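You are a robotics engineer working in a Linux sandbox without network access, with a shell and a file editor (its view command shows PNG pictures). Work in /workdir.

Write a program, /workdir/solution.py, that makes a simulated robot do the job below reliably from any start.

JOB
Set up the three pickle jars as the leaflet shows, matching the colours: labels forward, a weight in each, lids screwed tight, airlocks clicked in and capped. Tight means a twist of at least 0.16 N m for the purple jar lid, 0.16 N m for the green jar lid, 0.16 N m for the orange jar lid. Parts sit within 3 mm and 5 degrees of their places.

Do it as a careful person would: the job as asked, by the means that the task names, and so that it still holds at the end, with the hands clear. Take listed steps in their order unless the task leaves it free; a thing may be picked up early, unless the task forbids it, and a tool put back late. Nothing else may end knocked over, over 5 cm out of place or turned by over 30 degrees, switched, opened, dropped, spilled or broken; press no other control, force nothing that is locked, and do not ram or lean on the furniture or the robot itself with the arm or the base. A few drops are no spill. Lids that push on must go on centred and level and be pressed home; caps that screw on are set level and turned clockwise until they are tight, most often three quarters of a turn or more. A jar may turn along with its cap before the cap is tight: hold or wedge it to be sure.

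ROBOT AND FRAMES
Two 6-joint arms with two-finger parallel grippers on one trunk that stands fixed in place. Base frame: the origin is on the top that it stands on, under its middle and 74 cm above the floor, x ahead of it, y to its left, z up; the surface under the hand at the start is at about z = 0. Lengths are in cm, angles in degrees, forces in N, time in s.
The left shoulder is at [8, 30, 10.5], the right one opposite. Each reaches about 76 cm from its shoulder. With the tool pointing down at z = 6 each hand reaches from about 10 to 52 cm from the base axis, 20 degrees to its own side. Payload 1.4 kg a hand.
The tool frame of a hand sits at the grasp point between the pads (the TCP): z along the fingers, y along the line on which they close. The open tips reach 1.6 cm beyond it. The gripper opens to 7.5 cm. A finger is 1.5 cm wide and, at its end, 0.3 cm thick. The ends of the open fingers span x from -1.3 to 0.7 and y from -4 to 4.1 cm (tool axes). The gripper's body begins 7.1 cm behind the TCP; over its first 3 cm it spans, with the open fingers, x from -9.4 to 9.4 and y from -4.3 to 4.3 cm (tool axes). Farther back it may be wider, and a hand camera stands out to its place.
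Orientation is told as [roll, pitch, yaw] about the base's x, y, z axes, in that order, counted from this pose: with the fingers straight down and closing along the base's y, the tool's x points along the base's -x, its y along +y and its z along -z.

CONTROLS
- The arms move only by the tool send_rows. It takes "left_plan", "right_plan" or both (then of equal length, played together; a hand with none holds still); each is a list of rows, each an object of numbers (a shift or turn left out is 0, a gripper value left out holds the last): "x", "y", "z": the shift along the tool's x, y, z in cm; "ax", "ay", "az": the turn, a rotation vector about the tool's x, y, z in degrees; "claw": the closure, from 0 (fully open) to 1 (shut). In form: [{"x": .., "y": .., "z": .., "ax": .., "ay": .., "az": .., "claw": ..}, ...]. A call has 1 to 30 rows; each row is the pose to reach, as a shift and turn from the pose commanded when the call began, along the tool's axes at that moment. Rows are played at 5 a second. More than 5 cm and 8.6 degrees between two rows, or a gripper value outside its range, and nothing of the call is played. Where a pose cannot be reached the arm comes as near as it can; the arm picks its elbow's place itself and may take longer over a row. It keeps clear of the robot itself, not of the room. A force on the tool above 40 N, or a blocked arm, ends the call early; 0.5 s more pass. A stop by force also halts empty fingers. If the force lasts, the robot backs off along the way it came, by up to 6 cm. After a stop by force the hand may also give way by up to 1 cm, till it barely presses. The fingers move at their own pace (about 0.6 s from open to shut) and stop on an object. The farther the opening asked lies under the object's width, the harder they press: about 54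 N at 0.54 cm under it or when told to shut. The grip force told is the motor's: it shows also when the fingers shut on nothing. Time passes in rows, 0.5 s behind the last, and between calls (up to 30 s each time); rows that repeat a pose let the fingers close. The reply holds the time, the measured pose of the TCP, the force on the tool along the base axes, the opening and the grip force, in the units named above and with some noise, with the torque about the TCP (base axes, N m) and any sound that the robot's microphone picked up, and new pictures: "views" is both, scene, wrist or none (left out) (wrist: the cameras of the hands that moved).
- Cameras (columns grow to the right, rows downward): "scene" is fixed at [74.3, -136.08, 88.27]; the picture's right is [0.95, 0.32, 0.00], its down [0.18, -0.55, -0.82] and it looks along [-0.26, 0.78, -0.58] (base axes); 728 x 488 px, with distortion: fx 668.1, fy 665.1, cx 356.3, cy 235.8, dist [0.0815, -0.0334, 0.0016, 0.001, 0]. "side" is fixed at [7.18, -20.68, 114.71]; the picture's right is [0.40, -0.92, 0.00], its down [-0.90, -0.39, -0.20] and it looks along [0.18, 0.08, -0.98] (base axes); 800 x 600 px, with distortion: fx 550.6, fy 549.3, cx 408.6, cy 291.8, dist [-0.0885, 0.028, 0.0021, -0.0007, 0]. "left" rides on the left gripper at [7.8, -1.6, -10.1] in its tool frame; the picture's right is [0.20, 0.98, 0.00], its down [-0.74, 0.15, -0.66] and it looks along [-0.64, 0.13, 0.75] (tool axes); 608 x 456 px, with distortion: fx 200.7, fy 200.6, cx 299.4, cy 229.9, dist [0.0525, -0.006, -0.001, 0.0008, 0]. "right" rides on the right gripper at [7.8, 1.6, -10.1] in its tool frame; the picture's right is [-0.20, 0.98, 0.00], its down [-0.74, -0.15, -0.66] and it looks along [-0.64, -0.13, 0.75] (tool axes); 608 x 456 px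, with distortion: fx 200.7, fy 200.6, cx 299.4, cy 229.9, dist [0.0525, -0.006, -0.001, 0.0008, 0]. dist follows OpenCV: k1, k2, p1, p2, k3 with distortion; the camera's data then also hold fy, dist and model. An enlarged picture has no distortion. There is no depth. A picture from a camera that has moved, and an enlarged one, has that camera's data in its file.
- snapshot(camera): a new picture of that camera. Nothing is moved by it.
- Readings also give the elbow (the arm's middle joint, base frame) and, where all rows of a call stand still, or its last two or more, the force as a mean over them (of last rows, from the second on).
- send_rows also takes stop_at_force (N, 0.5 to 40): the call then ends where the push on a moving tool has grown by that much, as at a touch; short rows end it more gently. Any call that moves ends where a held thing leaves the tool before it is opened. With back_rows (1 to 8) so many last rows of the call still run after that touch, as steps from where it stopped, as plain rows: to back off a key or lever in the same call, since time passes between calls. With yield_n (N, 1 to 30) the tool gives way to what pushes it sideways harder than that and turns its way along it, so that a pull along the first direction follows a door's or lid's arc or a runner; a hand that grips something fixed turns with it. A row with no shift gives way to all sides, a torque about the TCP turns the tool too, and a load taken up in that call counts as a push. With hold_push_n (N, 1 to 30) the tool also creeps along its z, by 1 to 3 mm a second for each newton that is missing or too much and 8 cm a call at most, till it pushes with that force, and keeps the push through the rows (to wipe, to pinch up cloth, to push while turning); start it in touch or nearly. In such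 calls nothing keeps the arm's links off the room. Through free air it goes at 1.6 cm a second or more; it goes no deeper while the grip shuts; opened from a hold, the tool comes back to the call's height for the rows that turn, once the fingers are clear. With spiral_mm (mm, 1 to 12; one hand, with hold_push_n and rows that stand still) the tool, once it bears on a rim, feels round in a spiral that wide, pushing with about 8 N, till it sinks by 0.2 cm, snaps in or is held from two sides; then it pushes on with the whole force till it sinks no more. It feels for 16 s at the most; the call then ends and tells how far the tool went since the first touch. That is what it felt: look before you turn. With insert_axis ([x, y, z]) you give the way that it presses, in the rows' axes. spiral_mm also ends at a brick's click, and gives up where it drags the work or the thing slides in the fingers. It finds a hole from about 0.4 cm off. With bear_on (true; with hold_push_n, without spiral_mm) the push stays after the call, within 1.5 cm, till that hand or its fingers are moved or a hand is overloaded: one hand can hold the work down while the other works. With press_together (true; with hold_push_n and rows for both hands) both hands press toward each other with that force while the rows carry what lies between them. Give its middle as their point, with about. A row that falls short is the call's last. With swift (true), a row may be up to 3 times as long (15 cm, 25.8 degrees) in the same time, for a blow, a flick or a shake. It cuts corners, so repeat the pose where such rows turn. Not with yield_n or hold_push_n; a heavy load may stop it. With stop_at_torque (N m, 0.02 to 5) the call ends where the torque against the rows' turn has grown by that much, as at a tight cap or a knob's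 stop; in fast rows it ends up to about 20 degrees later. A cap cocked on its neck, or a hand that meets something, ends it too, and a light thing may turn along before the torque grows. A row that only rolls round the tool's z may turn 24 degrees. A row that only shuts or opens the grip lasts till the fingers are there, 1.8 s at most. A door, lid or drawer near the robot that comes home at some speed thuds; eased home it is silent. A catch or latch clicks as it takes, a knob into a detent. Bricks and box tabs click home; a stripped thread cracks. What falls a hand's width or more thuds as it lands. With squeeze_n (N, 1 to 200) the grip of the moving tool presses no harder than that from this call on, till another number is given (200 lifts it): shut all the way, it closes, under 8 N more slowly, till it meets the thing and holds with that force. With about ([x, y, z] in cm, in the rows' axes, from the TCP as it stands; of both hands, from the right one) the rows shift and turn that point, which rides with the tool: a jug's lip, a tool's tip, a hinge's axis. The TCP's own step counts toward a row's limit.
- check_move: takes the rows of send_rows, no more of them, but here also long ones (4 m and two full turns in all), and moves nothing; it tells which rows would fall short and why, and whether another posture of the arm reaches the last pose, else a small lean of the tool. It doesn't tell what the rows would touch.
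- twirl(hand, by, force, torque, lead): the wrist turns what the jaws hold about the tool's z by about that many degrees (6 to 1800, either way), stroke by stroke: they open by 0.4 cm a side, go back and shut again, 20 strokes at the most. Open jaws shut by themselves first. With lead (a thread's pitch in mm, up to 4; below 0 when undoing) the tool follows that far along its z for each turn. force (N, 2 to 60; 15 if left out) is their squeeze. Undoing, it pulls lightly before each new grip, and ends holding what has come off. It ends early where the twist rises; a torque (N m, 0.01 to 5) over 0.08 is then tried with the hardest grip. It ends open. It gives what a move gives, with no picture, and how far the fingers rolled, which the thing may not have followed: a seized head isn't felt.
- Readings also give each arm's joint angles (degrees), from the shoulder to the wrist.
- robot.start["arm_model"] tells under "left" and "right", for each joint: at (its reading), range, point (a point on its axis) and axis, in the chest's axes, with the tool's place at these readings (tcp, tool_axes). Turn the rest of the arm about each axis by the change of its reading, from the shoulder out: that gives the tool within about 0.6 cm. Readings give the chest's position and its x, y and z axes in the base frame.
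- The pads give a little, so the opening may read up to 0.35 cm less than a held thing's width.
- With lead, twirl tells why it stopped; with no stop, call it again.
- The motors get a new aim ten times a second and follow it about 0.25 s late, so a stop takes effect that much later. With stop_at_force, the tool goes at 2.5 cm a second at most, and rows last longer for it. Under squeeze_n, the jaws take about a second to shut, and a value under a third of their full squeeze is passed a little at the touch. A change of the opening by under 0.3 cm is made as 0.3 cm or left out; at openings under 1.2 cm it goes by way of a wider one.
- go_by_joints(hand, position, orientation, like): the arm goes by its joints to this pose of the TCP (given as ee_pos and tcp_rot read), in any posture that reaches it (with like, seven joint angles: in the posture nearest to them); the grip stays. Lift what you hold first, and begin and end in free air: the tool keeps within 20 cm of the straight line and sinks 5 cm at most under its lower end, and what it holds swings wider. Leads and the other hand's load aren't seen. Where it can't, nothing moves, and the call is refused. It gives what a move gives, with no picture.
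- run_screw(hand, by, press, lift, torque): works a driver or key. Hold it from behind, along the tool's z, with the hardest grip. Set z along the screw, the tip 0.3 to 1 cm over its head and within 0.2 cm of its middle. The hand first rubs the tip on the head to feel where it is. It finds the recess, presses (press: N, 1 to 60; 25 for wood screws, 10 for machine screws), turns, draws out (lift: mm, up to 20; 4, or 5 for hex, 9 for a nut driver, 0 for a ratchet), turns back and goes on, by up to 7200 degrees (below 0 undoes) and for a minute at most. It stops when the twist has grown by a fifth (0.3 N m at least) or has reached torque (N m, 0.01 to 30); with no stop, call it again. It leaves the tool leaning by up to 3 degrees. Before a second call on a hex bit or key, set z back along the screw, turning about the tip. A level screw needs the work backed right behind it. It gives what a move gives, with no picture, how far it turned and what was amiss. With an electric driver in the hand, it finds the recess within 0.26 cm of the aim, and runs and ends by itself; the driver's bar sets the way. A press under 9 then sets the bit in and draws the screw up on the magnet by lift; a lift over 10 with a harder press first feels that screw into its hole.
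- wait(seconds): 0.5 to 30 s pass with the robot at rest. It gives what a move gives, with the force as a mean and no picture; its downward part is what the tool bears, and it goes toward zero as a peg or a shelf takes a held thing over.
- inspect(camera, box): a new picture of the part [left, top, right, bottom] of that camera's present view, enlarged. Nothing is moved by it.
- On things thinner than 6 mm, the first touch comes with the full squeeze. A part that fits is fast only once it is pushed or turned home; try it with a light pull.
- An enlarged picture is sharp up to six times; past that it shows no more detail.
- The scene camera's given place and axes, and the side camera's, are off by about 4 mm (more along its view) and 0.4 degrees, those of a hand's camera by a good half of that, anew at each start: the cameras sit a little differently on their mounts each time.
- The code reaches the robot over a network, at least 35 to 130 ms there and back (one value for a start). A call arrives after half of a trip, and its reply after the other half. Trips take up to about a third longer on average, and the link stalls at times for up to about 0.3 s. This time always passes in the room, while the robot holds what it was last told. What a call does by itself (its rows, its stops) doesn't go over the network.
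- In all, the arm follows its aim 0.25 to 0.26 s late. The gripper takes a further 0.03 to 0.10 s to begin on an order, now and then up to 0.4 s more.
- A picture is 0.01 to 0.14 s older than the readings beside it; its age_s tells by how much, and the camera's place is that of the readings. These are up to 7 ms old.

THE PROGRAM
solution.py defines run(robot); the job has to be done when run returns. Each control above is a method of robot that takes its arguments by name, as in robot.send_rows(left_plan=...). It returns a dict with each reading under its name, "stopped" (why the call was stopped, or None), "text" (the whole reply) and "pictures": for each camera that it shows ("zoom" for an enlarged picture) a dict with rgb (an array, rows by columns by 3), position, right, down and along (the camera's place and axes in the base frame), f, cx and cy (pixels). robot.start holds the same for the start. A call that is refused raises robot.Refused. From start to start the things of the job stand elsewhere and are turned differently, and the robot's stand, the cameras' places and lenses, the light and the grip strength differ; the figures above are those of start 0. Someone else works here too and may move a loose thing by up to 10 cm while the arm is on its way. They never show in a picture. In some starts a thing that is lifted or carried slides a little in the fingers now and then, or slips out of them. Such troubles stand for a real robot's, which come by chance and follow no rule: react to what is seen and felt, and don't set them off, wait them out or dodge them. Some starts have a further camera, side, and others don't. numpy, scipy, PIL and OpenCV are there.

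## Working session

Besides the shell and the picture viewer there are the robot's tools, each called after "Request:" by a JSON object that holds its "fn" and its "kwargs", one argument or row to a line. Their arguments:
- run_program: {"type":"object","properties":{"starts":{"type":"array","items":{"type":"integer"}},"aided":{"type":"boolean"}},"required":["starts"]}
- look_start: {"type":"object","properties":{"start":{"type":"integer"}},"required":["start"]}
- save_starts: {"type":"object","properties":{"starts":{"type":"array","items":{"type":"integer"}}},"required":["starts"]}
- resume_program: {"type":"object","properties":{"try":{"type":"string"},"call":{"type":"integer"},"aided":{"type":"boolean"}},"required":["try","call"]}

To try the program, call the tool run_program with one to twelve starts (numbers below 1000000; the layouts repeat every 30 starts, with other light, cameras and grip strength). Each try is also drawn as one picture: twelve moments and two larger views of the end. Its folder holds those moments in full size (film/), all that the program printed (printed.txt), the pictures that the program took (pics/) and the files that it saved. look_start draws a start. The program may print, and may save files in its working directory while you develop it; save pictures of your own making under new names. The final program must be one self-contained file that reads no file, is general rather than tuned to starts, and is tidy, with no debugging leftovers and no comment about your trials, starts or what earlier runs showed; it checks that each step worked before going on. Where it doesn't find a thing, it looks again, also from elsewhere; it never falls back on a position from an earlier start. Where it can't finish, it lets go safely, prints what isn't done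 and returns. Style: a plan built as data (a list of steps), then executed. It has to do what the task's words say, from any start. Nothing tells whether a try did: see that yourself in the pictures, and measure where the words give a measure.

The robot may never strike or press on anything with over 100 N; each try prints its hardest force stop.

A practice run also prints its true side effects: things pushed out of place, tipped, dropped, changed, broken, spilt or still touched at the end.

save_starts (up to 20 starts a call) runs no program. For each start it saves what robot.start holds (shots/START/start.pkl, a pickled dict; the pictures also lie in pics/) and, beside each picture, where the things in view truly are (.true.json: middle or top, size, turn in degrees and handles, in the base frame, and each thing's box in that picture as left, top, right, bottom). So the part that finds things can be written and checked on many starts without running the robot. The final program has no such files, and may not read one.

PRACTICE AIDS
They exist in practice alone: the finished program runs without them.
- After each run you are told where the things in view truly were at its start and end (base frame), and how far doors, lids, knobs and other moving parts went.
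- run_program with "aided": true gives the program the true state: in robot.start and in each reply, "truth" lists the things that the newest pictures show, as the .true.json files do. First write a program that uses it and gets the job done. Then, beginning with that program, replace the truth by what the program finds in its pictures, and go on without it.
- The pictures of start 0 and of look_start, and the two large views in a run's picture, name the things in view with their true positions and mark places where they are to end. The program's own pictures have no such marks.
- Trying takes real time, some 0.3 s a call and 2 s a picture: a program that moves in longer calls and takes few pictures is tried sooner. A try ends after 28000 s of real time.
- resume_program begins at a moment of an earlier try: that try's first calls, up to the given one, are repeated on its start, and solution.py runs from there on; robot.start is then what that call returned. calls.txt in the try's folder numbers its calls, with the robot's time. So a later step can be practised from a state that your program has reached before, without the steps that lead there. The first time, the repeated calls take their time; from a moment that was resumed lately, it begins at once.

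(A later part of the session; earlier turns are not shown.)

```bash
cd /workdir; cat src/f_*.py src/g_*.py
```

```text
# ---------------------------------------------------------------- driving an arm

GENTLE = 9.0  # the force at which a careful move stops


def rows_to(start, aims):
    return [dict(zip(('x', 'y', 'z', 'ax', 'ay', 'az'), map(float, row))) for row in between(start, np.array(aims))]


def read_pose(reply, hand):
    pose = frame(reply[f'{hand}_ee_pos'])
    pose[:3, :3] = Rotation.from_euler('xyz', reply[f'{hand}_tcp_rot'], degrees=True).as_matrix()
    return pose @ FINGERS_DOWN


def white_balance(rgb):
    """Channel gains that make the picture's pale parts neutral."""
    pixels = rgb[::3, ::3].reshape(-1, 3) + 1.0
    pixels = pixels[(pixels.max(1) > 60) & (pixels.max(1) < 235)]
    gains = np.ones(3)
    for spread in (0.3, 0.15, 0.08):
        even = pixels * gains
        pale = even[np.ptp(even, axis=1) < spread * even.max(1)]
        if len(pale) > 100:
            gains /= np.median(pale / pale.mean(1, keepdims=True), 0)
    return gains


def zoom_box(view, points, margin=8):
    """The part of a picture, with the picture's proportions, that holds these points."""
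    pixels = np.clip(view.pixel(points), 0, view.size)
    share = np.clip(((np.ptp(pixels, axis=0) + 2 * margin) / view.size).max(), 0.17, 1)
    corner = np.clip((pixels.min(0) + pixels.max(0) - share * view.size) / 2, 0, (1 - share) * view.size)
    return [int(value) for value in (*corner, *(corner + share * view.size))]


class FixedCamera:
    def __init__(self, robot, name):
        self.robot, self.name = robot, name
        self.picture = robot.start['pictures'][name]
        self.balance = white_balance(self.picture['rgb'])
        self.pose = camera_pose(self.picture)

    def look(self, points=None):
        """A view; if points are given, enlarged to their part of the picture."""
        if points is None:
            picture = self.robot.snapshot(camera=self.name)['pictures'][self.name]
        else:
            box = zoom_box(View(self.picture, self.pose, self.balance), points)
            picture = self.robot.inspect(camera=self.name, box=box)['pictures']['zoom']
        return View(picture, self.pose, self.balance)


class Arm:
    """One arm. Its methods take and give true tool poses; its reading is what the motors tell."""

    def __init__(self, robot, hand, calibration):
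        self.robot, self.hand, self.calibration = robot, hand, calibration
        self.take(robot.start)
        self.picture = robot.start['pictures'][hand]
        self.balance = white_balance(self.picture['rgb'])
        calibration.mounts[hand] = np.linalg.inv(self.reading) @ camera_pose(self.picture)
        self.held = None
        self.hold = None  # the held thing's pose in the tool frame
        self.calibrated = False
        self.snaps = 0  # how many have been heard
        self.shunned = []  # tool poses from which something has gone wrong

    def take(self, reply):
        self.reading = read_pose(reply, self.hand)
        self.opening = reply[f'{self.hand}_grip_width']
        self.force = np.array(reply[f'{self.hand}_contact_force'])

    @property
    def tool(self):
        return self.calibration.tool(self.hand, self.reading)

    @property
    def joints(self):
        return backward(self.hand, self.reading)

    @property
    def load(self):
        """The pose of the held thing."""
        return self.tool @ self.hold

    def pushing(self, force):
        """Options that keep a push straight down through a call."""
        return {'hold_push_n': force, 'insert_axis': (-self.reading[2, :3]).tolist()}

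    def send(self, rows, **options):
        """Play rows. Returns why they were stopped, or None."""
        reply = self.robot.send_rows(**{f'{self.hand}_plan': rows}, **options)
        self.take(reply)
        self.snaps += 'snap' in reply['text'].partition('heard:')[2].partition('\n')[0]
        return reply['stopped']

    def follow(self, tools, **options):
        """Go through these poses. Returns why the arm stopped short, or None."""
        aims = forward(self.hand, self.calibration.joints(self.hand, tools))
        stopped = None
        while len(aims) and not stopped:
            aims = np.concatenate([line(*pair, 4, 8) for pair in zip([self.reading, *aims], aims)])
            stopped = self.send(rows_to(self.reading, aims[:30]), **options)
            aims = aims[30:]
        return stopped

    def move(self, tool, step=1.0, **options):
        return self.follow(line(self.tool, tool, step), **options)

    def settle(self, tool, tolerance):
        """Go gently to a pose close by, and correct until the readings agree with it."""
        for _ in range(7):
            way, off = between(self.tool, tool), place(tool) - place(self.tool)
            if norm(off[:2]) < tolerance and abs(off[2]) < max(tolerance, 0.15) and norm(way[3:]) < 1:
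                return
            share = max(0.5, 1 - 0.12 / max(norm(off), 0.01))
            self.move(self.tool @ frame(share * way[:3], way[3:]), 0.5, stop_at_force=GENTLE)
            self.check_load()
        if norm(place(tool) - place(self.tool)) > tolerance + 0.3:
            raise Trouble(f'the {self.hand} hand is held back')

    def press(self, force):
        self.send([{}] * 6, **self.pushing(force))

    def bear_down(self, most):
        """Press straight down, ever harder, until there is a snap or the force is most; then ease off."""
        start, joints, snaps = self.reading, self.joints, self.snaps
        aim = start
        for force in np.arange(4, 1.8 * most, 2.5):
            aim, before = strained(self.hand, joints, -force * Z), aim
            if self.send(rows_to(before, [aim] * 3)):
                return
            if self.snaps > snaps or self.force[2] > most:
                break
        self.send(rows_to(aim, line(aim, start, 0.3, 1.0)[-30:]))

    def withdraw(self, way):
        """Move off by a shift, also after a push that has left the arm strained."""
        goal = moved(self.tool, way)
        if not self.move(goal) and norm(place(self.tool) - place(goal)) > 0.4:
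            self.move(goal)

    def set_opening(self, width):
        if abs(self.opening - width) > 0.15:
            self.send([{'claw': float(np.clip(1 - width / FULLY_OPEN, 0, 1))}] * 2)

    def grip(self, thing, squeeze):
        """Shut the fingers. True if they stop at the thing's width."""
        self.send([{'claw': 1.0}] * 5, squeeze_n=squeeze)
        return abs(self.opening - thing.shape.grip_width + 0.1) < 0.4

    @property
    def has_lost_load(self):
        return self.held is not None and self.opening < 0.6 * self.held.shape.grip_width

    def check_load(self):
        if self.has_lost_load:
            raise Trouble(f'the {self.held} has slipped out of the fingers')

    def look(self, points=None):
        """A view from the hand's camera; if points are given, enlarged to their part of the picture."""
        if points is None:
            picture = self.robot.snapshot(camera=self.hand)['pictures'][self.hand]
        else:
            whole = View(self.picture, self.calibration.camera(self.hand, self.reading), self.balance)
            picture = self.robot.inspect(camera=self.hand, box=zoom_box(whole, points))['pictures']['zoom']
        self.reading = camera_pose(picture) @ np.linalg.inv(self.calibration.mounts[self.hand])
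        return View(picture, self.calibration.camera(self.hand, self.reading), self.balance)

    def screens(self):
        """Convex point sets that make up the arm."""
        upper, fore, wrist, _ = links(self.hand, backward(self.hand, self.tool))
        hand = (*finger_points(self.opening), grid((-9.8, 0.5), (-4.4, 4.4), (-7.2, -9.3)), rings((3, -9), (3, -19)) - 4.4 * X)
        return [apply(self.tool, points) for points in hand] + [
            apply(wrist, grid((-9, 3), (-3, 3), (-2, 10))), apply(fore, rings((3.5, -3), (3.5, FOREARM + 3))),
            apply(upper, rings((4, -3), (4, UPPER_ARM + 3))), BASES[self.hand] + rings((5, -10.5), (5, 3))]


# ---------------------------------------------------------------- planning

AZIMUTHS = np.arange(0, 360, 10.0)
REGRASP_COST = 3.0
RISE = {'jar': 7.0, 'weight': 4.5, 'lid': 4.0, 'airlock': 4.5, 'cap': 4.0, 'stand': 4.0}
OPENING = {'jar': 7.5, 'weight': 3.6, 'lid': 7.5, 'airlock': 4.5, 'cap': 5.4, 'stand': 6.2}
# Where a finger hooks a thing to drag it: how far behind its middle, how high, and how far the tip goes beyond.
HOOKS = {'weight': (0.7, 2.45, 1.0), 'lid': (0.97, 2.4, 1.0), 'airlock': (0.5, 2.9, 1.8), 'cap': (1.88, 1.6, 1.0)}


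def grasps(thing):
    """The tool poses that can hold a thing, in the thing's frame, and how little each is liked."""
    if thing.kind == 'airlock':
        tilts = np.r_[40:321:7]
        azimuths, liking = np.full(len(tilts), 180), 0.02 * np.abs(np.abs(wrapped(tilts)) - 70)
    else:
        lowest, best = {'jar': (-10, 20), 'weight': (5, 22)}.get(thing.kind, (-20, 15))
        sides = {'jar': (0, 90, 180, 270), 'stand': (0, 180)}.get(thing.kind, (0,))
        azimuths, tilts = grid(sides, np.r_[lowest:46:5, 48, 51]).T
        liking = 0.03 * np.abs(tilts - best)
    return frame(thing.shape.grip_z * Z) @ facing(azimuths, tilts) @ frame(-Z), liking


def likenesses(thing, pose):
    """The pose and those that look the same."""
    if thing.kind in ('jar', 'stand'):
        return pose[None]
    if not 45 < lean(pose) < 135:
        return pose @ spin(Z, AZIMUTHS)
    return pose @ spin(Z, bearing(pose[2, :2]) + np.arange(-24, 25, 6))


def resting(thing, spots, yaws):
    """The poses, by spot and yaw, of a thing that lies on the table with its middle over the spots."""
    poses = frame(np.pad(spots, ((0, 0), (0, 1)))[:, None], np.outer(yaws, Z))
    if thing.kind == 'airlock':
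        return poses @ frame(thing.shape.grip_width / 2 * Z, -90 * Y) @ frame(-thing.shape.middle * Z)
    return poses


def as_balls(points):
    return np.concatenate([points, np.zeros(points.shape[:-1] + (1,))], -1)


def room_round(thing, poses, solids):
    return clearance(as_balls(apply(poses, thing.points(np.eye(4)))), solids)


def hardship(arm, tools, opening, solids, least=0.35, easy=2.0):
    """How awkward each tool pose is: 0 with room all round, infinite out of reach or nearer than least to anything."""
    stack = tools.reshape(-1, 4, 4)
    if not len(stack):
        return np.zeros(0)
    joints = arm.calibration.joints(arm.hand, stack)
    room = np.minimum(joints - JOINT_LOW, JOINT_HIGH - joints).min(-1)
    cost = np.where(room > 1.5, ramp(room, 12, 0) + np.abs(joints[:, 4:]) @ [0.005, 0.003], np.inf)
    cost[(np.abs(joints[:, 4]) > 75) | (joints[:, 1] < -35)] = np.inf
    for shunned in arm.shunned:
        cost += 2 * (norm(place(stack) - place(shunned)) < 8) * ramp(norm(stack[:, :3, :3] - shunned[:3, :3]).max(1), 0.5, 0)
    able = np.flatnonzero(np.isfinite(cost))
    for some in np.array_split(able, 1 + len(able) // 400) if len(able) else ():
        gap = least_gap(arm, stack[some], joints[some], opening, solids, None, easy)
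        cost[some] += np.where(gap < least, np.inf, 4 * ramp(gap, easy, 0) ** 2)
    return cost.reshape(tools.shape[:-2])


def least_gap(arm, tools, joints, opening, solids, load, enough):
    """The gap that arm, hand and load leave. The fingertips may come closer to the table than the rest."""
    own = hand_balls(arm.hand, opening)
    hand = carried(tools, own if load is None else np.vstack([own, as_balls(load)]))
    balls = np.concatenate([hand, arm_balls(arm.hand, joints)], 1)
    over_table = balls[..., 2] - balls[..., 3]
    over_table[:, np.flatnonzero(own[:, 2] > 0)] *= 3
    from_upper_arm = apply(np.linalg.inv(links(arm.hand, joints)[0]), hand[..., :3])
    from_upper_arm[..., 2] -= np.clip(from_upper_arm[..., 2], 0, UPPER_ARM)
    return np.min([clearance(balls, solids, enough), over_table.min(1),
                   (norm(from_upper_arm) - hand[..., 3] - 4.5).min(1)], 0)


def grasp_costs(arm, thing, poses, solids):
    """How awkward it is to come down on a thing at each of these poses with each grasp."""
    holds, liking = grasps(thing)
    tools = poses[:, None] @ holds
    cost = np.zeros(tools.shape[:2]) + liking + (0 if arm.calibrated else 1.5)
    for share in (0, 1, 0.5):
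        able = np.isfinite(cost)
        raised = moved(tools[able], share * RISE[thing.kind] * Z)
        cost[able] += hardship(arm, raised, OPENING[thing.kind], solids) * (1 if share == 0 else 0.3)
    return cost


def placing_costs(arm, thing, poses, solids):
    """The same for bringing the thing there, which takes room for the thing itself."""
    room = room_round(thing, poses, solids)
    return grasp_costs(arm, thing, poses, solids) + np.where(room < 0.3, np.inf, 3 * ramp(room, 3.5, 0))[:, None]


def taking_cost(thing, solids):
    return min(grasp_costs(arm, thing, likenesses(thing, thing.pose), solids[arm]).min() for arm in solids)


def onward_costs(thing, rests, parking, ending):
    """For each resting pose, the cost of going on from it or from one that looks the same."""
    onward = np.min([(parking[arm] + ending[arm].min(0)).min(1) for arm in parking], 0).reshape(rests.shape[:2])
    if thing.kind in ROUND:
        onward[:] = onward.min(1, keepdims=True)
    return onward.ravel()


@dataclass
class Move:
    """Taking a thing up at one pose and bringing it to another."""
    arm: Arm
    start: np.ndarray
    grasp: np.ndarray
    end: np.ndarray
    cost: float  # of this move and of those that have to follow
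    final: bool

    @property
    def tools(self):
        return np.array([self.start, self.end]) @ self.grasp


def cheapest_move(thing, goals, extras, rests, solids):
    """The first move of the easiest way to one of the goals, by way of up to two resting poses; or None.

    Each goal has an extra cost, and each arm its own solids.
    """
    holds, _ = grasps(thing)
    starts = likenesses(thing, thing.pose)
    taking = {arm: grasp_costs(arm, thing, starts, solids[arm]) for arm in solids}
    if not any(np.isfinite(costs).any() for costs in taking.values()):
        return None

    def best(ends, costs, final):
        totals = {arm: taking[arm].min(0) + costs[arm].min(0) for arm in solids}
        arm = min(solids, key=lambda arm: totals[arm].min())
        hold = totals[arm].argmin()
        return Move(arm, starts[taking[arm][:, hold].argmin()], holds[hold], ends[costs[arm][:, hold].argmin()],
                    totals[arm][hold], final)

    ending = {arm: placing_costs(arm, thing, goals, solids[arm]) + np.reshape(extras, (-1, 1)) for arm in solids}
    move = best(goals, ending, True)
    least = sum(min(costs.min() for costs in both.values()) for both in (taking, ending))
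    if move.cost > least + REGRASP_COST and len(rests):
        parking = {arm: placing_costs(arm, thing, rests.reshape(-1, 4, 4), solids[arm]) for arm in solids}
        for _ in range(2):
            onward = onward_costs(thing, rests, parking, ending) + REGRASP_COST
            ending = {arm: parking[arm] + onward[:, None] for arm in solids}
            move = min(move, best(rests.reshape(-1, 4, 4), ending, False), key=lambda move: move.cost)
    return move if np.isfinite(move.cost) else None


@dataclass
class Drag:
    """Pulling a thing along the table with the back of a shut finger."""
    arm: Arm
    hook: np.ndarray  # the tool's pose, counted from the spot under the thing's middle
    pull: np.ndarray  # the finger's way in one stroke
    gain: np.ndarray  # the thing's way in one stroke
    tools: np.ndarray
    cost: float


def hooks(thing, heading):
    """Tool poses that hook a thing's far edge, from the spot under its middle; the finger's and the thing's way."""
    behind, height, beyond = HOOKS[thing.kind]
    out = spin(Z, heading)[:3, 0]
    contact, pull, gain = behind * out, -4 * out, -3.3 * out
    if thing.kind == 'airlock':
        axis = unit(thing.pose[:3, 2] * [1, 1, 0])
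        if abs(axis @ out) > 0.85:
            contact, beyond = axis * (3.35 if axis @ out > 0 else -1.05), 1.0
        else:
            contact, pull, gain = contact + axis, -3 * out, -1.7 * unit(out - axis * (axis @ out))
    tilts, rolls = grid((50, 56, 62, 66, 70, 73), (-90, 90)).T
    offsets = np.outer(np.sign(rolls), Y) * (0.3 + 0.115 * beyond) + (beyond - 1.6) * Z
    return frame(contact + height * Z) @ facing(heading, tilts, rolls) @ frame(offsets), pull, gain


def cheapest_drag(thing, solids):
    """The first stroke of the easiest drag toward a place where the thing can be taken up; or None."""
    if thing.kind not in HOOKS or np.isfinite(taking_cost(thing, solids)):
        return None
    drags, spot = [], thing.middle * [1, 1, 0]
    for arm, turn in itertools.product(solids, range(-60, 61, 10)):
        choices, pull, gain = hooks(thing, bearing(spot - BASES[arm.hand]) + turn)
        tools = moved(choices[:, None], spot + np.array([0.4 * Z, 3.5 * Z, pull + 0.4 * Z]))
        costs = hardship(arm, tools, 0, solids[arm], least=0.2) @ [1, 0.3, 0.3] + 0.03 * (180 - lean(choices))
        if np.isfinite(costs.min()):
            poses = moved(thing.pose, np.outer(np.arange(1, 9), gain))
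            free = np.minimum.accumulate(room_round(thing, poses, solids[arm])) > 0.3
            taking = [grasp_costs(arm, thing, likenesses(thing, pose), solids[arm]).min() for pose in poses[free]]
            nearer = norm(spot - BASES[arm.hand]) - norm(spot + gain - BASES[arm.hand])
            onward = np.min(taking + np.arange(len(taking)), initial=30 - 3 * nearer if free[0] and nearer > 0.5 else np.inf)
            drags.append(Drag(arm, choices[costs.argmin()], pull, gain, tools[costs.argmin()], costs.min() + onward))
    return min((drag for drag in drags if np.isfinite(drag.cost)), key=lambda drag: drag.cost, default=None)


def within_limits(arm, tools):
    joints = np.clip(backward(arm.hand, tools), JOINT_LOW + 5, JOINT_HIGH - 5)
    return forward(arm.hand, joints)


def sweep(arm, start, end, parts):
    """Poses between two, swinging round the arm's base and about the vertical, so that a load stays upright."""
    ends = moved(np.array([start, end]), -BASES[arm.hand])
    headings = bearing(place(ends))
    ends = spin(-Z, headings) @ ends
    twists = wrapped(bearing(ends[:, :3, 1]) - 90)
    first, last = spin(-Z, twists) @ frame(-place(ends)) @ ends
    share = np.c_[1 - parts, parts]
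    tools = frame(share @ place(ends), np.outer(share @ twists, Z)) @ first @ frame(turn=np.outer(parts, between(first, last)[3:]))
    return moved(spin(Z, share @ headings) @ tools, BASES[arm.hand])


def leg(arm, start, end):
    """Poses from one to another: in a sweep if there is a load and the joints allow, else straight by the joints."""
    first, last = backward(arm.hand, start), backward(arm.hand, end)
    count = math.ceil(max(np.abs(last - first).max() / 5, norm(place(end) - place(start)) / 2, 1))
    for _ in range(2):
        parts = np.linspace(0, 1, count + 1)
        tools = forward(arm.hand, np.linspace(first, last, count + 1))
        if arm.held:
            swept = sweep(arm, start, end, parts)
            joints = backward(arm.hand, swept[1:-1])
            if ((joints > JOINT_LOW) & (joints < JOINT_HIGH)).all() and (np.abs(np.diff(joints, axis=0)) < 20).all():
                tools = swept
        steps = between(tools[:-1], tools[1:])
        count = math.ceil(count * max(norm(steps[:, :3]).max() / 2.8, norm(steps[:, 3:]).max() / 7, 1))
    return tools[1:]


def route(arm, goal, solids, random):
    """The best of several ways from where the tool is to a goal, or None."""
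    start = arm.tool
    load = arm.held.points(arm.hold) if arm.held else None

    def gaps(tools):
        return least_gap(arm, tools, backward(arm.hand, tools), arm.opening, solids, load, 3.0)

    def rate(*stops):
        """By how much a way comes too near to anything, its cost, and its poses."""
        stops = [start, *stops, goal]
        tools = np.concatenate([leg(arm, *pair) for pair in zip(stops, stops[1:])])
        gap = gaps(tools)
        if gap.min() < min(0.8, end_gaps.min() - 0.2) or (gap < 0).sum() > 2:
            return np.inf, np.inf, tools
        cost = 0.03 * len(tools) + 0.5 * (ramp(gap, 3, 0) ** 2).sum()
        if arm.held:
            leaning = lean(tools @ arm.hold).max() - lean(ends @ arm.hold).max()
            cost += 0.1 * place(tools)[:, 2].max() + 0.05 * leaning
            if arm.held.kind == 'jar' and leaning > 12:
                return np.inf, np.inf, tools
        wanted = np.minimum(1.5, (end_gaps + 0.25 * norm(place(tools)[:, None] - place(ends))).min(1) - 0.15)
        return np.maximum(wanted - gap, 0).sum(), cost, tools

    def above(tool, z, inward=0.0):
        outward = unit((place(tool) - BASES[arm.hand]) * [1, 1, 0])
        return within_limits(arm, moved(tool, max(0, z - place(tool)[2]) * Z - inward * outward))

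    ends = np.array([start, goal])
    end_gaps, heights = gaps(ends), place(ends)[:, 2]
    ways = [rate()] + [rate(*(above(end, heights.max() + more) for end in ends)) for more in (0.5, 3, 6, 10, 15, 22)]
    while len(ways) < 100 and min(way[0] for way in ways) > 0.02 * (len(ways) - 7):
        z, inward, rise = heights.max() + random.uniform(2, 25), random.uniform(-8, 20, 2), heights + random.uniform(0, 8, 2)
        ways.append(rate(above(start, rise[0]), above(start, z, inward[0]), above(goal, z, inward[1]), above(goal, rise[1])))
    _, cost, tools = min(ways, key=lambda way: 10 * way[0] + way[1])
    return tools if np.isfinite(cost) else None
```

```bash
cd /workdir; cat src/h_*.py src/i_*.py
```

```text
# ---------------------------------------------------------------- the work top: what is where, and getting about

PARKING = 20
# The quality of a fit from which a thing counts as seen where it is expected.
SEEN = {'jar': 0.33, 'weight': 0.5, 'lid': 0.42, 'airlock': 0.3, 'cap': 0.45, 'rack': 0.45, 'stand': 0.55, 'leaflet': 0.6}


def parked(hand, outward):
    """The tool's pose with the arm drawn in and turned so far away from the other."""
    return forward(hand, np.array([outward if hand == 'left' else -outward, -20, 100, 75, 0, 0.0]))


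def fence_round(points, margin):
    """Walls at a margin round points of the table."""
    corners = cv2.convexHull(np.float32(points[:, :2]))
    corners = np.pad(cv2.approxPolyDP(corners, 3, True)[:, 0], ((0, 0), (0, 1)))
    return [block(200, 20, 0, 100).at(frame(corner, bearing(onward - corner) * Z) @ frame(-(20 + margin) * Y))
            for corner, onward in zip(corners, np.roll(corners, -1, 0))]


class Bench:
    def __init__(self, robot):
        self.robot = robot
        self.calibration = Calibration({})
        self.arms = {hand: Arm(robot, hand, self.calibration) for hand in BASES}
        self.things = []
        self.walls = []
        self.unseen = []  # solids that stand in for things not found yet
        self.random = np.random.default_rng(0)

    def find(self, kind, colour=None):
        return [thing for thing in self.things if thing.kind == kind and colour in (None, thing.colour)]

    def besides(self, *things):
        return [other for other in self.things if other not in things]

    def other(self, arm):
        return next(other for other in self.arms.values() if other is not arm)

    def fence_in(self):
        """The room's walls are not measured: the arms stay over the part of the table that is in use."""
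        known = [thing.middle for thing in self.things]
        for hand, base in BASES.items():
            known += [place(tool) + rings((5, 0)) for tool in (read_pose(self.robot.start, hand), parked(hand, PARKING))]
            known.append(base + rings((9, 0)))
        self.walls = fence_round(np.vstack(known), 13)

    def solids(self, arm, things=None):
        """All that an arm has to keep clear of: as it is now, or among the given things with the other arm parked."""
        other = self.other(arm)
        tool = other.tool if things is None else parked(other.hand, PARKING)
        balls = np.vstack([arm_balls(other.hand, backward(other.hand, tool)), carried(tool, np.array([(-1, 0, -8, 11.0)]))])
        return (ROBOT_SOLIDS + self.walls + self.unseen + [drum(radius, -radius, radius).at(frame(middle)) for *middle, radius in balls]
                + solids_of(self.besides(arm.held) if things is None else things))

    def travel(self, arm, goal):
        way = route(arm, goal, self.solids(arm), self.random)
        if way is None:
            raise Trouble(f'the {arm.hand} arm has no clear way')
        stopped = arm.follow(way)
        arm.check_load()
        if not stopped and norm(place(arm.tool) - place(goal)) > 0.3:
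            stopped = arm.move(goal)
        if stopped or norm(place(arm.tool) - place(goal)) > 1.5:
            raise Trouble(f'the {arm.hand} arm did not get there: {stopped}')

    def rise(self, arm):
        """Lift the tool over all that stands near it."""
        near = [thing.points() for thing in self.besides(arm.held) if thing.kind in PARTS and norm(thing.middle - place(arm.tool)) < 15]
        height = max([9.6] + [points[:, 2].max() for points in near]) + 3 + 5 * (arm.held is not None) - place(arm.tool)[2]
        if height > 0:
            arm.follow(within_limits(arm, line(arm.tool, moved(arm.tool, height * Z))))

    def park(self, arm, outward=PARKING):
        if norm(place(arm.tool) - place(parked(arm.hand, outward))) > 3:
            self.travel(arm, parked(arm.hand, outward))

    def engage(self, arm):
        """Get an arm ready for work: the other one out of the way, and its own errors known."""
        self.park(self.other(arm))
        if not arm.calibrated:
            self.calibrate(arm)

    def viewpoint(self, arm, point, distance, azimuth, tilt):
        """A tool pose with a clear view of a point, about so far ahead of the fingers and pointing about so."""
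        heading = bearing(point - BASES[arm.hand])
        azimuths, tilts, distances = grid(heading + np.arange(-120, 121, 15), np.arange(-10, 71, 10),
                                          distance * np.array([1, 0.7, 1.4, 2])).T
        tools = frame(point) @ facing(azimuths, tilts) @ frame(-distances[:, None] * Z)
        solids = self.solids(arm)
        least = 1.5 if arm.calibrated else 3.5
        cost = hardship(arm, tools, arm.opening, solids, least=least, easy=least + 1.5)
        cost += np.abs(wrapped(azimuths - azimuth)) / 25 + np.abs(tilts - tilt) / 15 + 2 * np.abs(np.log(distances / distance))
        able = np.flatnonzero(np.isfinite(cost))
        if not len(able):
            raise Trouble(f'the {arm.hand} arm cannot get a view of it')
        eyes = place(tools[able] @ self.calibration.mounts[arm.hand])
        rays = point + np.linspace(0.05, 1, 20)[:, None] * (eyes[:, None] - point)
        others = [solid for solid in solids if solid.distance(point) > 1.0]
        cost[able] += 5 * ramp(clearance(np.pad(rays, ((0, 0), (0, 0), (0, 1))), others), 2, 0)
        return tools[cost.argmin()]

    def screens(self, thing):
        """All that may hide a thing."""
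        screens = [rings((4.5, 0), (4.5, 6))] + [screen for arm in self.arms.values() for screen in arm.screens()]
        for arm in self.arms.values():
            if arm.held:
                arm.held.pose = arm.load
        for other in self.besides(thing):
            if other.kind not in ('rack', 'stand') or thing.kind == 'stand':
                screens.append(np.maximum(other.points(), [-np.inf, -np.inf, RACK_TOP]) if other.pocket else other.points())
        return screens

    def view(self, eye, thing, points=None):
        """A view of a thing from an arm or a fixed camera; if points are given, enlarged to their part of the picture."""
        view = eye.look(points)
        view.screens = self.screens(thing)
        return view

    def sight_rack(self, arm):
        """The rack's pose as the arm has to aim at it from here, or None; each sighting improves the calibration."""
        rack, = self.find('rack')
        view = self.view(arm, rack)
        local = self.calibration.learn(arm.hand, arm.reading, view, rack)
        rack.pose = self.calibration.rack()
        if local is not None:
            view.pose = self.calibration.camera(arm.hand, arm.reading)
            rack.labels = rack.labels + rack_labels(view, local)
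        return local

    def calibrate(self, arm):
        """Look at the rack with the wrist in many postures."""
        rack, = self.find('rack')
        sightings = 0
        for along, distance, azimuth, tilt in ((0, 20, 0, 35), (0, 16, -60, 25), (-6, 12, -90, 45), (6, 12, -20, 55),
                                               (-5, 12, 0, 10), (6, 12, 50, 45), (0, 16, 90, 25), (0, 14, 20, 20)):
            point = place(rack.pose @ frame([along, 0, 2]))
            self.travel(arm, self.viewpoint(arm, point, distance, bearing(point - BASES[arm.hand]) + azimuth, tilt))
            sightings += self.sight_rack(arm) is not None
        if sightings < 4:
            raise Trouble(f'the {arm.hand} hand camera does not make out the rack')
        arm.calibrated = True

    def measure(self, eye, thing, doubt=1.0):
        """Measure a thing that lies within a few times doubt of where it was. Returns its pose as it is seen, or None."""
        middle, points = thing.middle, thing.points()
        view = self.view(eye, thing, points + 1.5 * doubt * np.sign(points - middle))
        turns = doubt * np.linspace(-36, 36, 7) if thing.shape.period > 1 or lean(thing.pose) > 30 else np.zeros(1)
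        poses = spread(turned(thing.pose, np.outer(turns, Z), middle), grid(*2 * [doubt * np.linspace(-2.5, 2.5, 15)], (0,)))
        found = best_of([fit_resting(view, thing, thing.pose, doubt), locate(view, thing, poses, 3, 0.8 * doubt)])
        if found.quality < SEEN[thing.kind] or found.in_sight < 0.25:
            return None
        if thing.kind == 'jar':
            thing.labels = thing.labels + jar_labels(view, thing, found.pose)
        if not thing.pocket:
            thing.pose = found.pose
            thing.pose = moved(found.pose, (middle - thing.middle) * Z)
        return found.pose

    def measure_held(self, arm):
        """Measure how the held thing sits in the fingers. True if it is seen there."""
        arm.check_load()
        thing = arm.held
        thing.pose = arm.load
        view = arm.look(thing.points() + 0.8 * np.sign(thing.points() - thing.middle))
        view.screens, tool = arm.screens()[:4], arm.tool
        slides = grid(np.linspace(-1.2, 1.2, 9), (0,), np.linspace(-1.2, 1.2, 9), (0,), np.linspace(-30, 30, 13), (0,))
        poses = tool @ frame(Z + slides[:, :3], slides[:, 3:]) @ frame(-Z) @ arm.hold
        fits = [fit(view, thing, pose, freedom(pose, place(tool @ frame(Z)), tool[:3, :3], [0.3, 0.15, 0.3], [0.4, 3.0, 0.4]),
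                    (32, 20, 10, 6, 4)) for pose in (arm.load, *likely_poses(view, thing, poses, 3, 0.4))]
        fits[0].quality += 0.02
        found = best_of(fits)
        if found.quality < SEEN[thing.kind]:
            return False
        thing.pose, arm.hold = found.pose, np.linalg.inv(tool) @ found.pose
        return True


# ---------------------------------------------------------------- finding the things

WANTED = [(kind, colour) for kind in ('jar', 'lid', 'airlock') for colour in COLOURS] + 3 * [('weight', None), ('cap', None)]
# The piece that tells a part from others of its colour, and how well it and the whole have to fit.
TELLING = {'jar': (0, 0.33), 'weight': (1, 0.42), 'lid': (2, 0.45), 'airlock': (2, 0.42), 'cap': (1, 0.48)}


def table_spots(step):
    """Spots of the table's plane about as far out as the arms reach."""
    spots = grid(np.arange(-4, 95, step), np.arange(-115, 115, step), (0,))
    return spots[np.min([norm(spots - base) for base in BASES.values()], 0) < 88]


def spots_round(middle, reach, step):
    return middle * [1, 1, 0] + grid(*2 * [np.arange(-reach, reach + 0.01, step)], (0,))


class Finder(Bench):
    def __init__(self, robot):
        super().__init__(robot)
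        self.cameras = [FixedCamera(robot, name) for name in ('side', 'scene') if name in robot.start['pictures']]
        self.pockets = {}  # each colour's x along the rack
        self.let_downs = []  # things that were not there when the hand came for them

    def missing(self):
        return list(collections.Counter(WANTED) - collections.Counter((thing.kind, thing.colour) for thing in self.things))

    def seat(self, kind, colour):
        return self.calibration.rack() @ frame([self.pockets[colour], 0, SHAPES[kind].seat])

    def fitted(self, kind, colour):
        return next((thing for thing in self.find(kind) if thing.pocket == colour), None)

    def on_table(self, kind, spots):
        """The poses in which a thing may lie at those of the spots that are free."""
        taken = ROBOT_SOLIDS + solids_of(self.things)
        return spread(stances(kind), spots[clearance(as_balls(spots[:, None] + Z), taken, 2.0) > 0.8])

    def places(self, kind):
        """The poses among which a thing is sought."""
        spots, rack = table_spots({'rack': 2, 'leaflet': 3, 'stand': 1.5}.get(kind, 0.8)), place(self.calibration.rack())
        if kind == 'rack':
            return spread(stances(kind), spots[(spots[:, 0] > 10) & (norm(spots) < 80)])
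        poses = self.on_table(kind, spots[norm(spots - rack) < 70])
        if kind == 'leaflet':
            return poses[(norm(place(poses) - rack) > 20) & ((unit(place(poses) - rack) * poses[:, :3, 1]).sum(1) > 0.75)]
        return poses

    def seek_large(self, kind, eyes):
        """Find the rack, the leaflet or the stand, unless it is known."""
        if self.find(kind):
            return
        thing = Thing(kind, None, np.eye(4))
        fits = [locate(self.view(eye, thing), thing, self.places(kind), 8, 5 if kind == 'leaflet' else 3) for eye in eyes]
        found = best_of(found for found in fits if found and found.quality > SEEN[kind] + 0.1 and found.in_sight > 0.45)
        if found:
            thing.pose = found.pose
            self.things.append(thing)
            if kind == 'rack':
                self.calibration.state[-3:] = *place(thing.pose)[:2], bearing(thing.pose[:3, 0])

    def identify(self, eye, colour, spot, poses):
        """Enlarge a spot. Returns the part of this colour (None: white) that it shows at one of each kind's poses, and its merit."""
        view = self.view(eye, Thing('cap', None, frame(spot)), spot + grid((-4.5, 4.5), (-4.5, 4.5), (0, 9 if colour else 2)))
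        choices = [(None, 0)]
        for kind in poses:
            thing, (piece, least) = Thing(kind, colour, frame(spot)), TELLING[kind]
            found = locate(view, thing, poses[kind], 3 if kind in ROUND else 6, 1.0)
            if found and found.in_sight > 0.45:
                thing.pose = found.pose
                thing.labels = jar_labels(view, thing, thing.pose) if kind == 'jar' else 0.0
                doubts = sum(old.kind == kind and norm(old.middle - thing.middle) < 2 for old in self.let_downs)
                choices.append((thing, (found.quality + found.by_piece[piece]) / 2 - least - 0.06 * doubts))
        return max(choices, key=lambda choice: choice[1])

    def candidates(self, eye):
        """Give the parts, with their merits, that this eye sees where one of the missing ones may be."""
        tried = []
        for kind, colour in self.missing():
            sought = Thing(kind, colour, np.eye(4))
            if (kind, colour) not in self.missing():
                continue
            view = self.view(eye, sought)
            if colour is None:
                view.screens += [thing.points() for thing in self.find('rack') + self.find('stand')]
            for pose in likely_poses(view, sought, self.places(kind), 4 if colour else 10, 5):
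                spot = place(pose @ frame(sought.shape.middle * Z)) * [1, 1, 0]
                if (kind, colour) in self.missing() and not any(old == colour and norm(at - spot) < 2.5 for old, at in tried):
                    tried.append((colour, spot))
                    yield self.identify(eye, colour, spot, {kind: self.on_table(kind, spots_round(spot, 4, 0.4))
                                                            for kind, wanted in WANTED if wanted == colour})
            for pocket in COLOURS if kind == 'airlock' else ():
                if (kind, colour) in self.missing() and not self.fitted('jar', pocket):
                    spot = place(self.seat('jar', pocket))
                    poses = spread(stances(kind, (0, 25, 50, 180)), spots_round(spot, 2.5, 0.5) + POCKET_FLOOR * Z)
                    yield self.identify(eye, colour, spot, {kind: poses})

    def accept(self, thing):
        others = solids_of(self.besides(*self.find('rack')))
        if thing and (thing.kind, thing.colour) in self.missing() and clearance(as_balls(thing.middle), others) > 0.5:
            self.things.append(thing)

    def seek_parts(self, eyes):
        """Find those of the missing parts that these eyes see; the doubtful ones last."""
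        doubtful = []
        for eye in eyes:
            for thing, merit in self.candidates(eye):
                if merit > 0.12:
                    self.accept(thing)
                else:
                    doubtful.append((thing, merit))
        for thing, _ in sorted(doubtful, key=lambda choice: -choice[1]):
            self.accept(thing)

    def eyes(self):
        return self.cameras + [arm for arm in self.arms.values() if arm.calibrated]

    def poses_to_search_from(self):
        """Move the arms to one pose after another, and give the eyes that have a new view each time."""
        yield self.eyes()
        for hand, outward in itertools.product(('right', 'left'), (60, -20, PARKING)):
            with contextlib.suppress(Trouble):
                self.rise(self.arms[hand])
                self.park(self.arms[hand], outward)
                yield self.eyes()
        for arm in (self.arms['right'], self.arms['left']):
            for distance, heading in itertools.product((45, 22, 65), range(-60, 91, 30)):
                spot = BASES[arm.hand] * [1, 1, 0] + distance * spin(Z, heading if arm.hand == 'right' else -heading)[:3, 0]
                if clearance(as_balls(spot + Z), self.walls + solids_of(self.find('leaflet'))) > 3:
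                    with contextlib.suppress(Trouble):
                        self.engage(arm)
                        self.travel(arm, self.viewpoint(arm, spot, 22, bearing(spot - BASES[arm.hand]), 10))
                        yield [arm]

    def search(self):
        """Look from ever new places until no part is missing."""
        for eyes in self.poses_to_search_from():
            self.seek_large('stand', eyes)
            self.seek_parts(eyes)
            height = max(({'jar': 9.6, 'airlock': 7.6}.get(kind, 2.5) for kind, _ in self.missing()), default=0)
            self.unseen = [block(200, 200, 0, height)] if height else []
            if not self.missing():
                return self.fence_in()
        self.unseen = []
        raise Trouble('not found: ' + ', '.join(str(Thing(*wanted, None)) for wanted in self.missing()))

    def lose(self, thing):
        self.things.remove(thing)
        raise Trouble(f'the {thing} is no longer where it was')

    def review(self, *exempt):
        """Check with the fixed cameras that the loose things are where they were."""
        unchecked = [thing for thing in self.besides(*exempt) if thing.loose]
        for camera in self.cameras:
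            view = camera.look() if unchecked else None
            for thing in unchecked[:]:
                view.screens = self.screens(thing)
                if view.shows(view.pixel(thing.points())).all() and view.hides(thing.points()).mean() < 0.1:
                    poses = spread(thing.pose[None], spots_round(0 * Z, 0.8, 0.4))
                    if contrasts(view, likeness(view, thing), thing.kind, poses).max() > 0.2:
                        unchecked.remove(thing)
                    elif all(self.measure(eye, thing) is None for eye in self.cameras):
                        self.lose(thing)

    def read_label(self, jar):
        """Turn a jar's frame so that its label is in front. Returns by how many faces it was turned."""
        def sure():
            return np.ptp(np.sort(jar.labels + np.zeros(4))[-2:]) > 0.6

        for camera in self.cameras:
            if not sure():
                self.measure(camera, jar, 0.5)
        arm = min(self.arms.values(), key=lambda arm: norm(jar.middle - BASES[arm.hand]) + 25 * (not arm.calibrated))
        azimuths = bearing(jar.pose[:3, 1]) + 90 * np.arange(4)
        for face in np.argsort(np.abs(wrapped(azimuths - bearing(jar.middle - BASES[arm.hand])))):
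            if not sure() and abs((jar.labels + np.zeros(4))[face]) < 0.7:
                with contextlib.suppress(Trouble):
                    self.engage(arm)
                    self.travel(arm, self.viewpoint(arm, jar.middle, 10, azimuths[face], 25))
                    self.measure(arm, jar)
        face = np.argmax(jar.labels + np.array([0.01, 0, 0, 0]))
        jar.pose, jar.labels = jar.pose @ spin(Z, 90 * face), np.roll(jar.labels + np.zeros(4), -face)
        return face

    def align(self, camera):
        """Correct a fixed camera's pose, so that it sees the rack where the arm does."""
        rack, = self.find('rack')
        view = self.view(camera, rack, rack.points() + 3 * np.sign(rack.points() - rack.middle))
        leeway = freedom(rack.pose, place(camera.pose), camera.pose[:3, :3], [0.6, 0.6, 0.7], [0.4] * 3)
        found = fit(view, rack, rack.pose, leeway, search_reaches(3 * view.focal[0] / view.depth(rack.middle)))
        if found.quality > SEEN['rack'] and found.in_sight > 0.3:
            camera.pose = rack.pose @ np.linalg.inv(found.pose) @ camera.pose

    def read_rack(self):
        """Turn the rack's frame so that its labels are in front, and tell the pockets by their colours."""
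        rack, = self.find('rack')
        arm = self.arms['right']
        for side in (0, 180, None):
            readings = sorted(((rack.labels[face, range(3), order].sum(), face, order)
                               for face in range(2) for order in itertools.permutations(range(3))), reverse=True)
            if readings[0][0] > readings[1][0] + 0.25:
                break
            if side is None:
                raise Trouble("the rack's labels cannot be made out")
            with contextlib.suppress(Trouble):
                self.travel(arm, self.viewpoint(arm, place(rack.pose @ spin(Z, side) @ frame([0, -4.5, 1])), 14,
                                                bearing(rack.pose[:3, 1]) + side, 30))
                self.sight_rack(arm)
        _, face, order = readings[0]
        self.calibration.state[-1] += 180 * face
        rack.pose, rack.labels = self.calibration.rack(), np.roll(rack.labels, face, 0)
        self.pockets = {COLOURS[colour]: x for colour, x in zip(order, POCKETS)}

    def survey(self):
        """Find the rack and the leaflet, and learn the errors of the right arm and the fixed cameras."""
        self.things, self.unseen = [], [block(200, 200, 0, 9.6)]
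        for outward in (None, PARKING, 50, -20):
            for arm in self.arms.values() if outward else ():
                with contextlib.suppress(Trouble):
                    self.park(arm, outward)
            self.seek_large('rack', self.cameras)
            if self.find('rack'):
                self.seek_large('leaflet', self.cameras)
                self.seek_large('leaflet', self.arms.values())
            if self.find('leaflet'):
                break
        else:
            raise Trouble('the rack and the leaflet are not both in sight')
        self.fence_in()
        self.park(self.arms['left'])
        self.calibrate(self.arms['right'])
        self.read_rack()
        self.park(self.arms['right'])
        for camera in self.cameras:
            self.align(camera)
```

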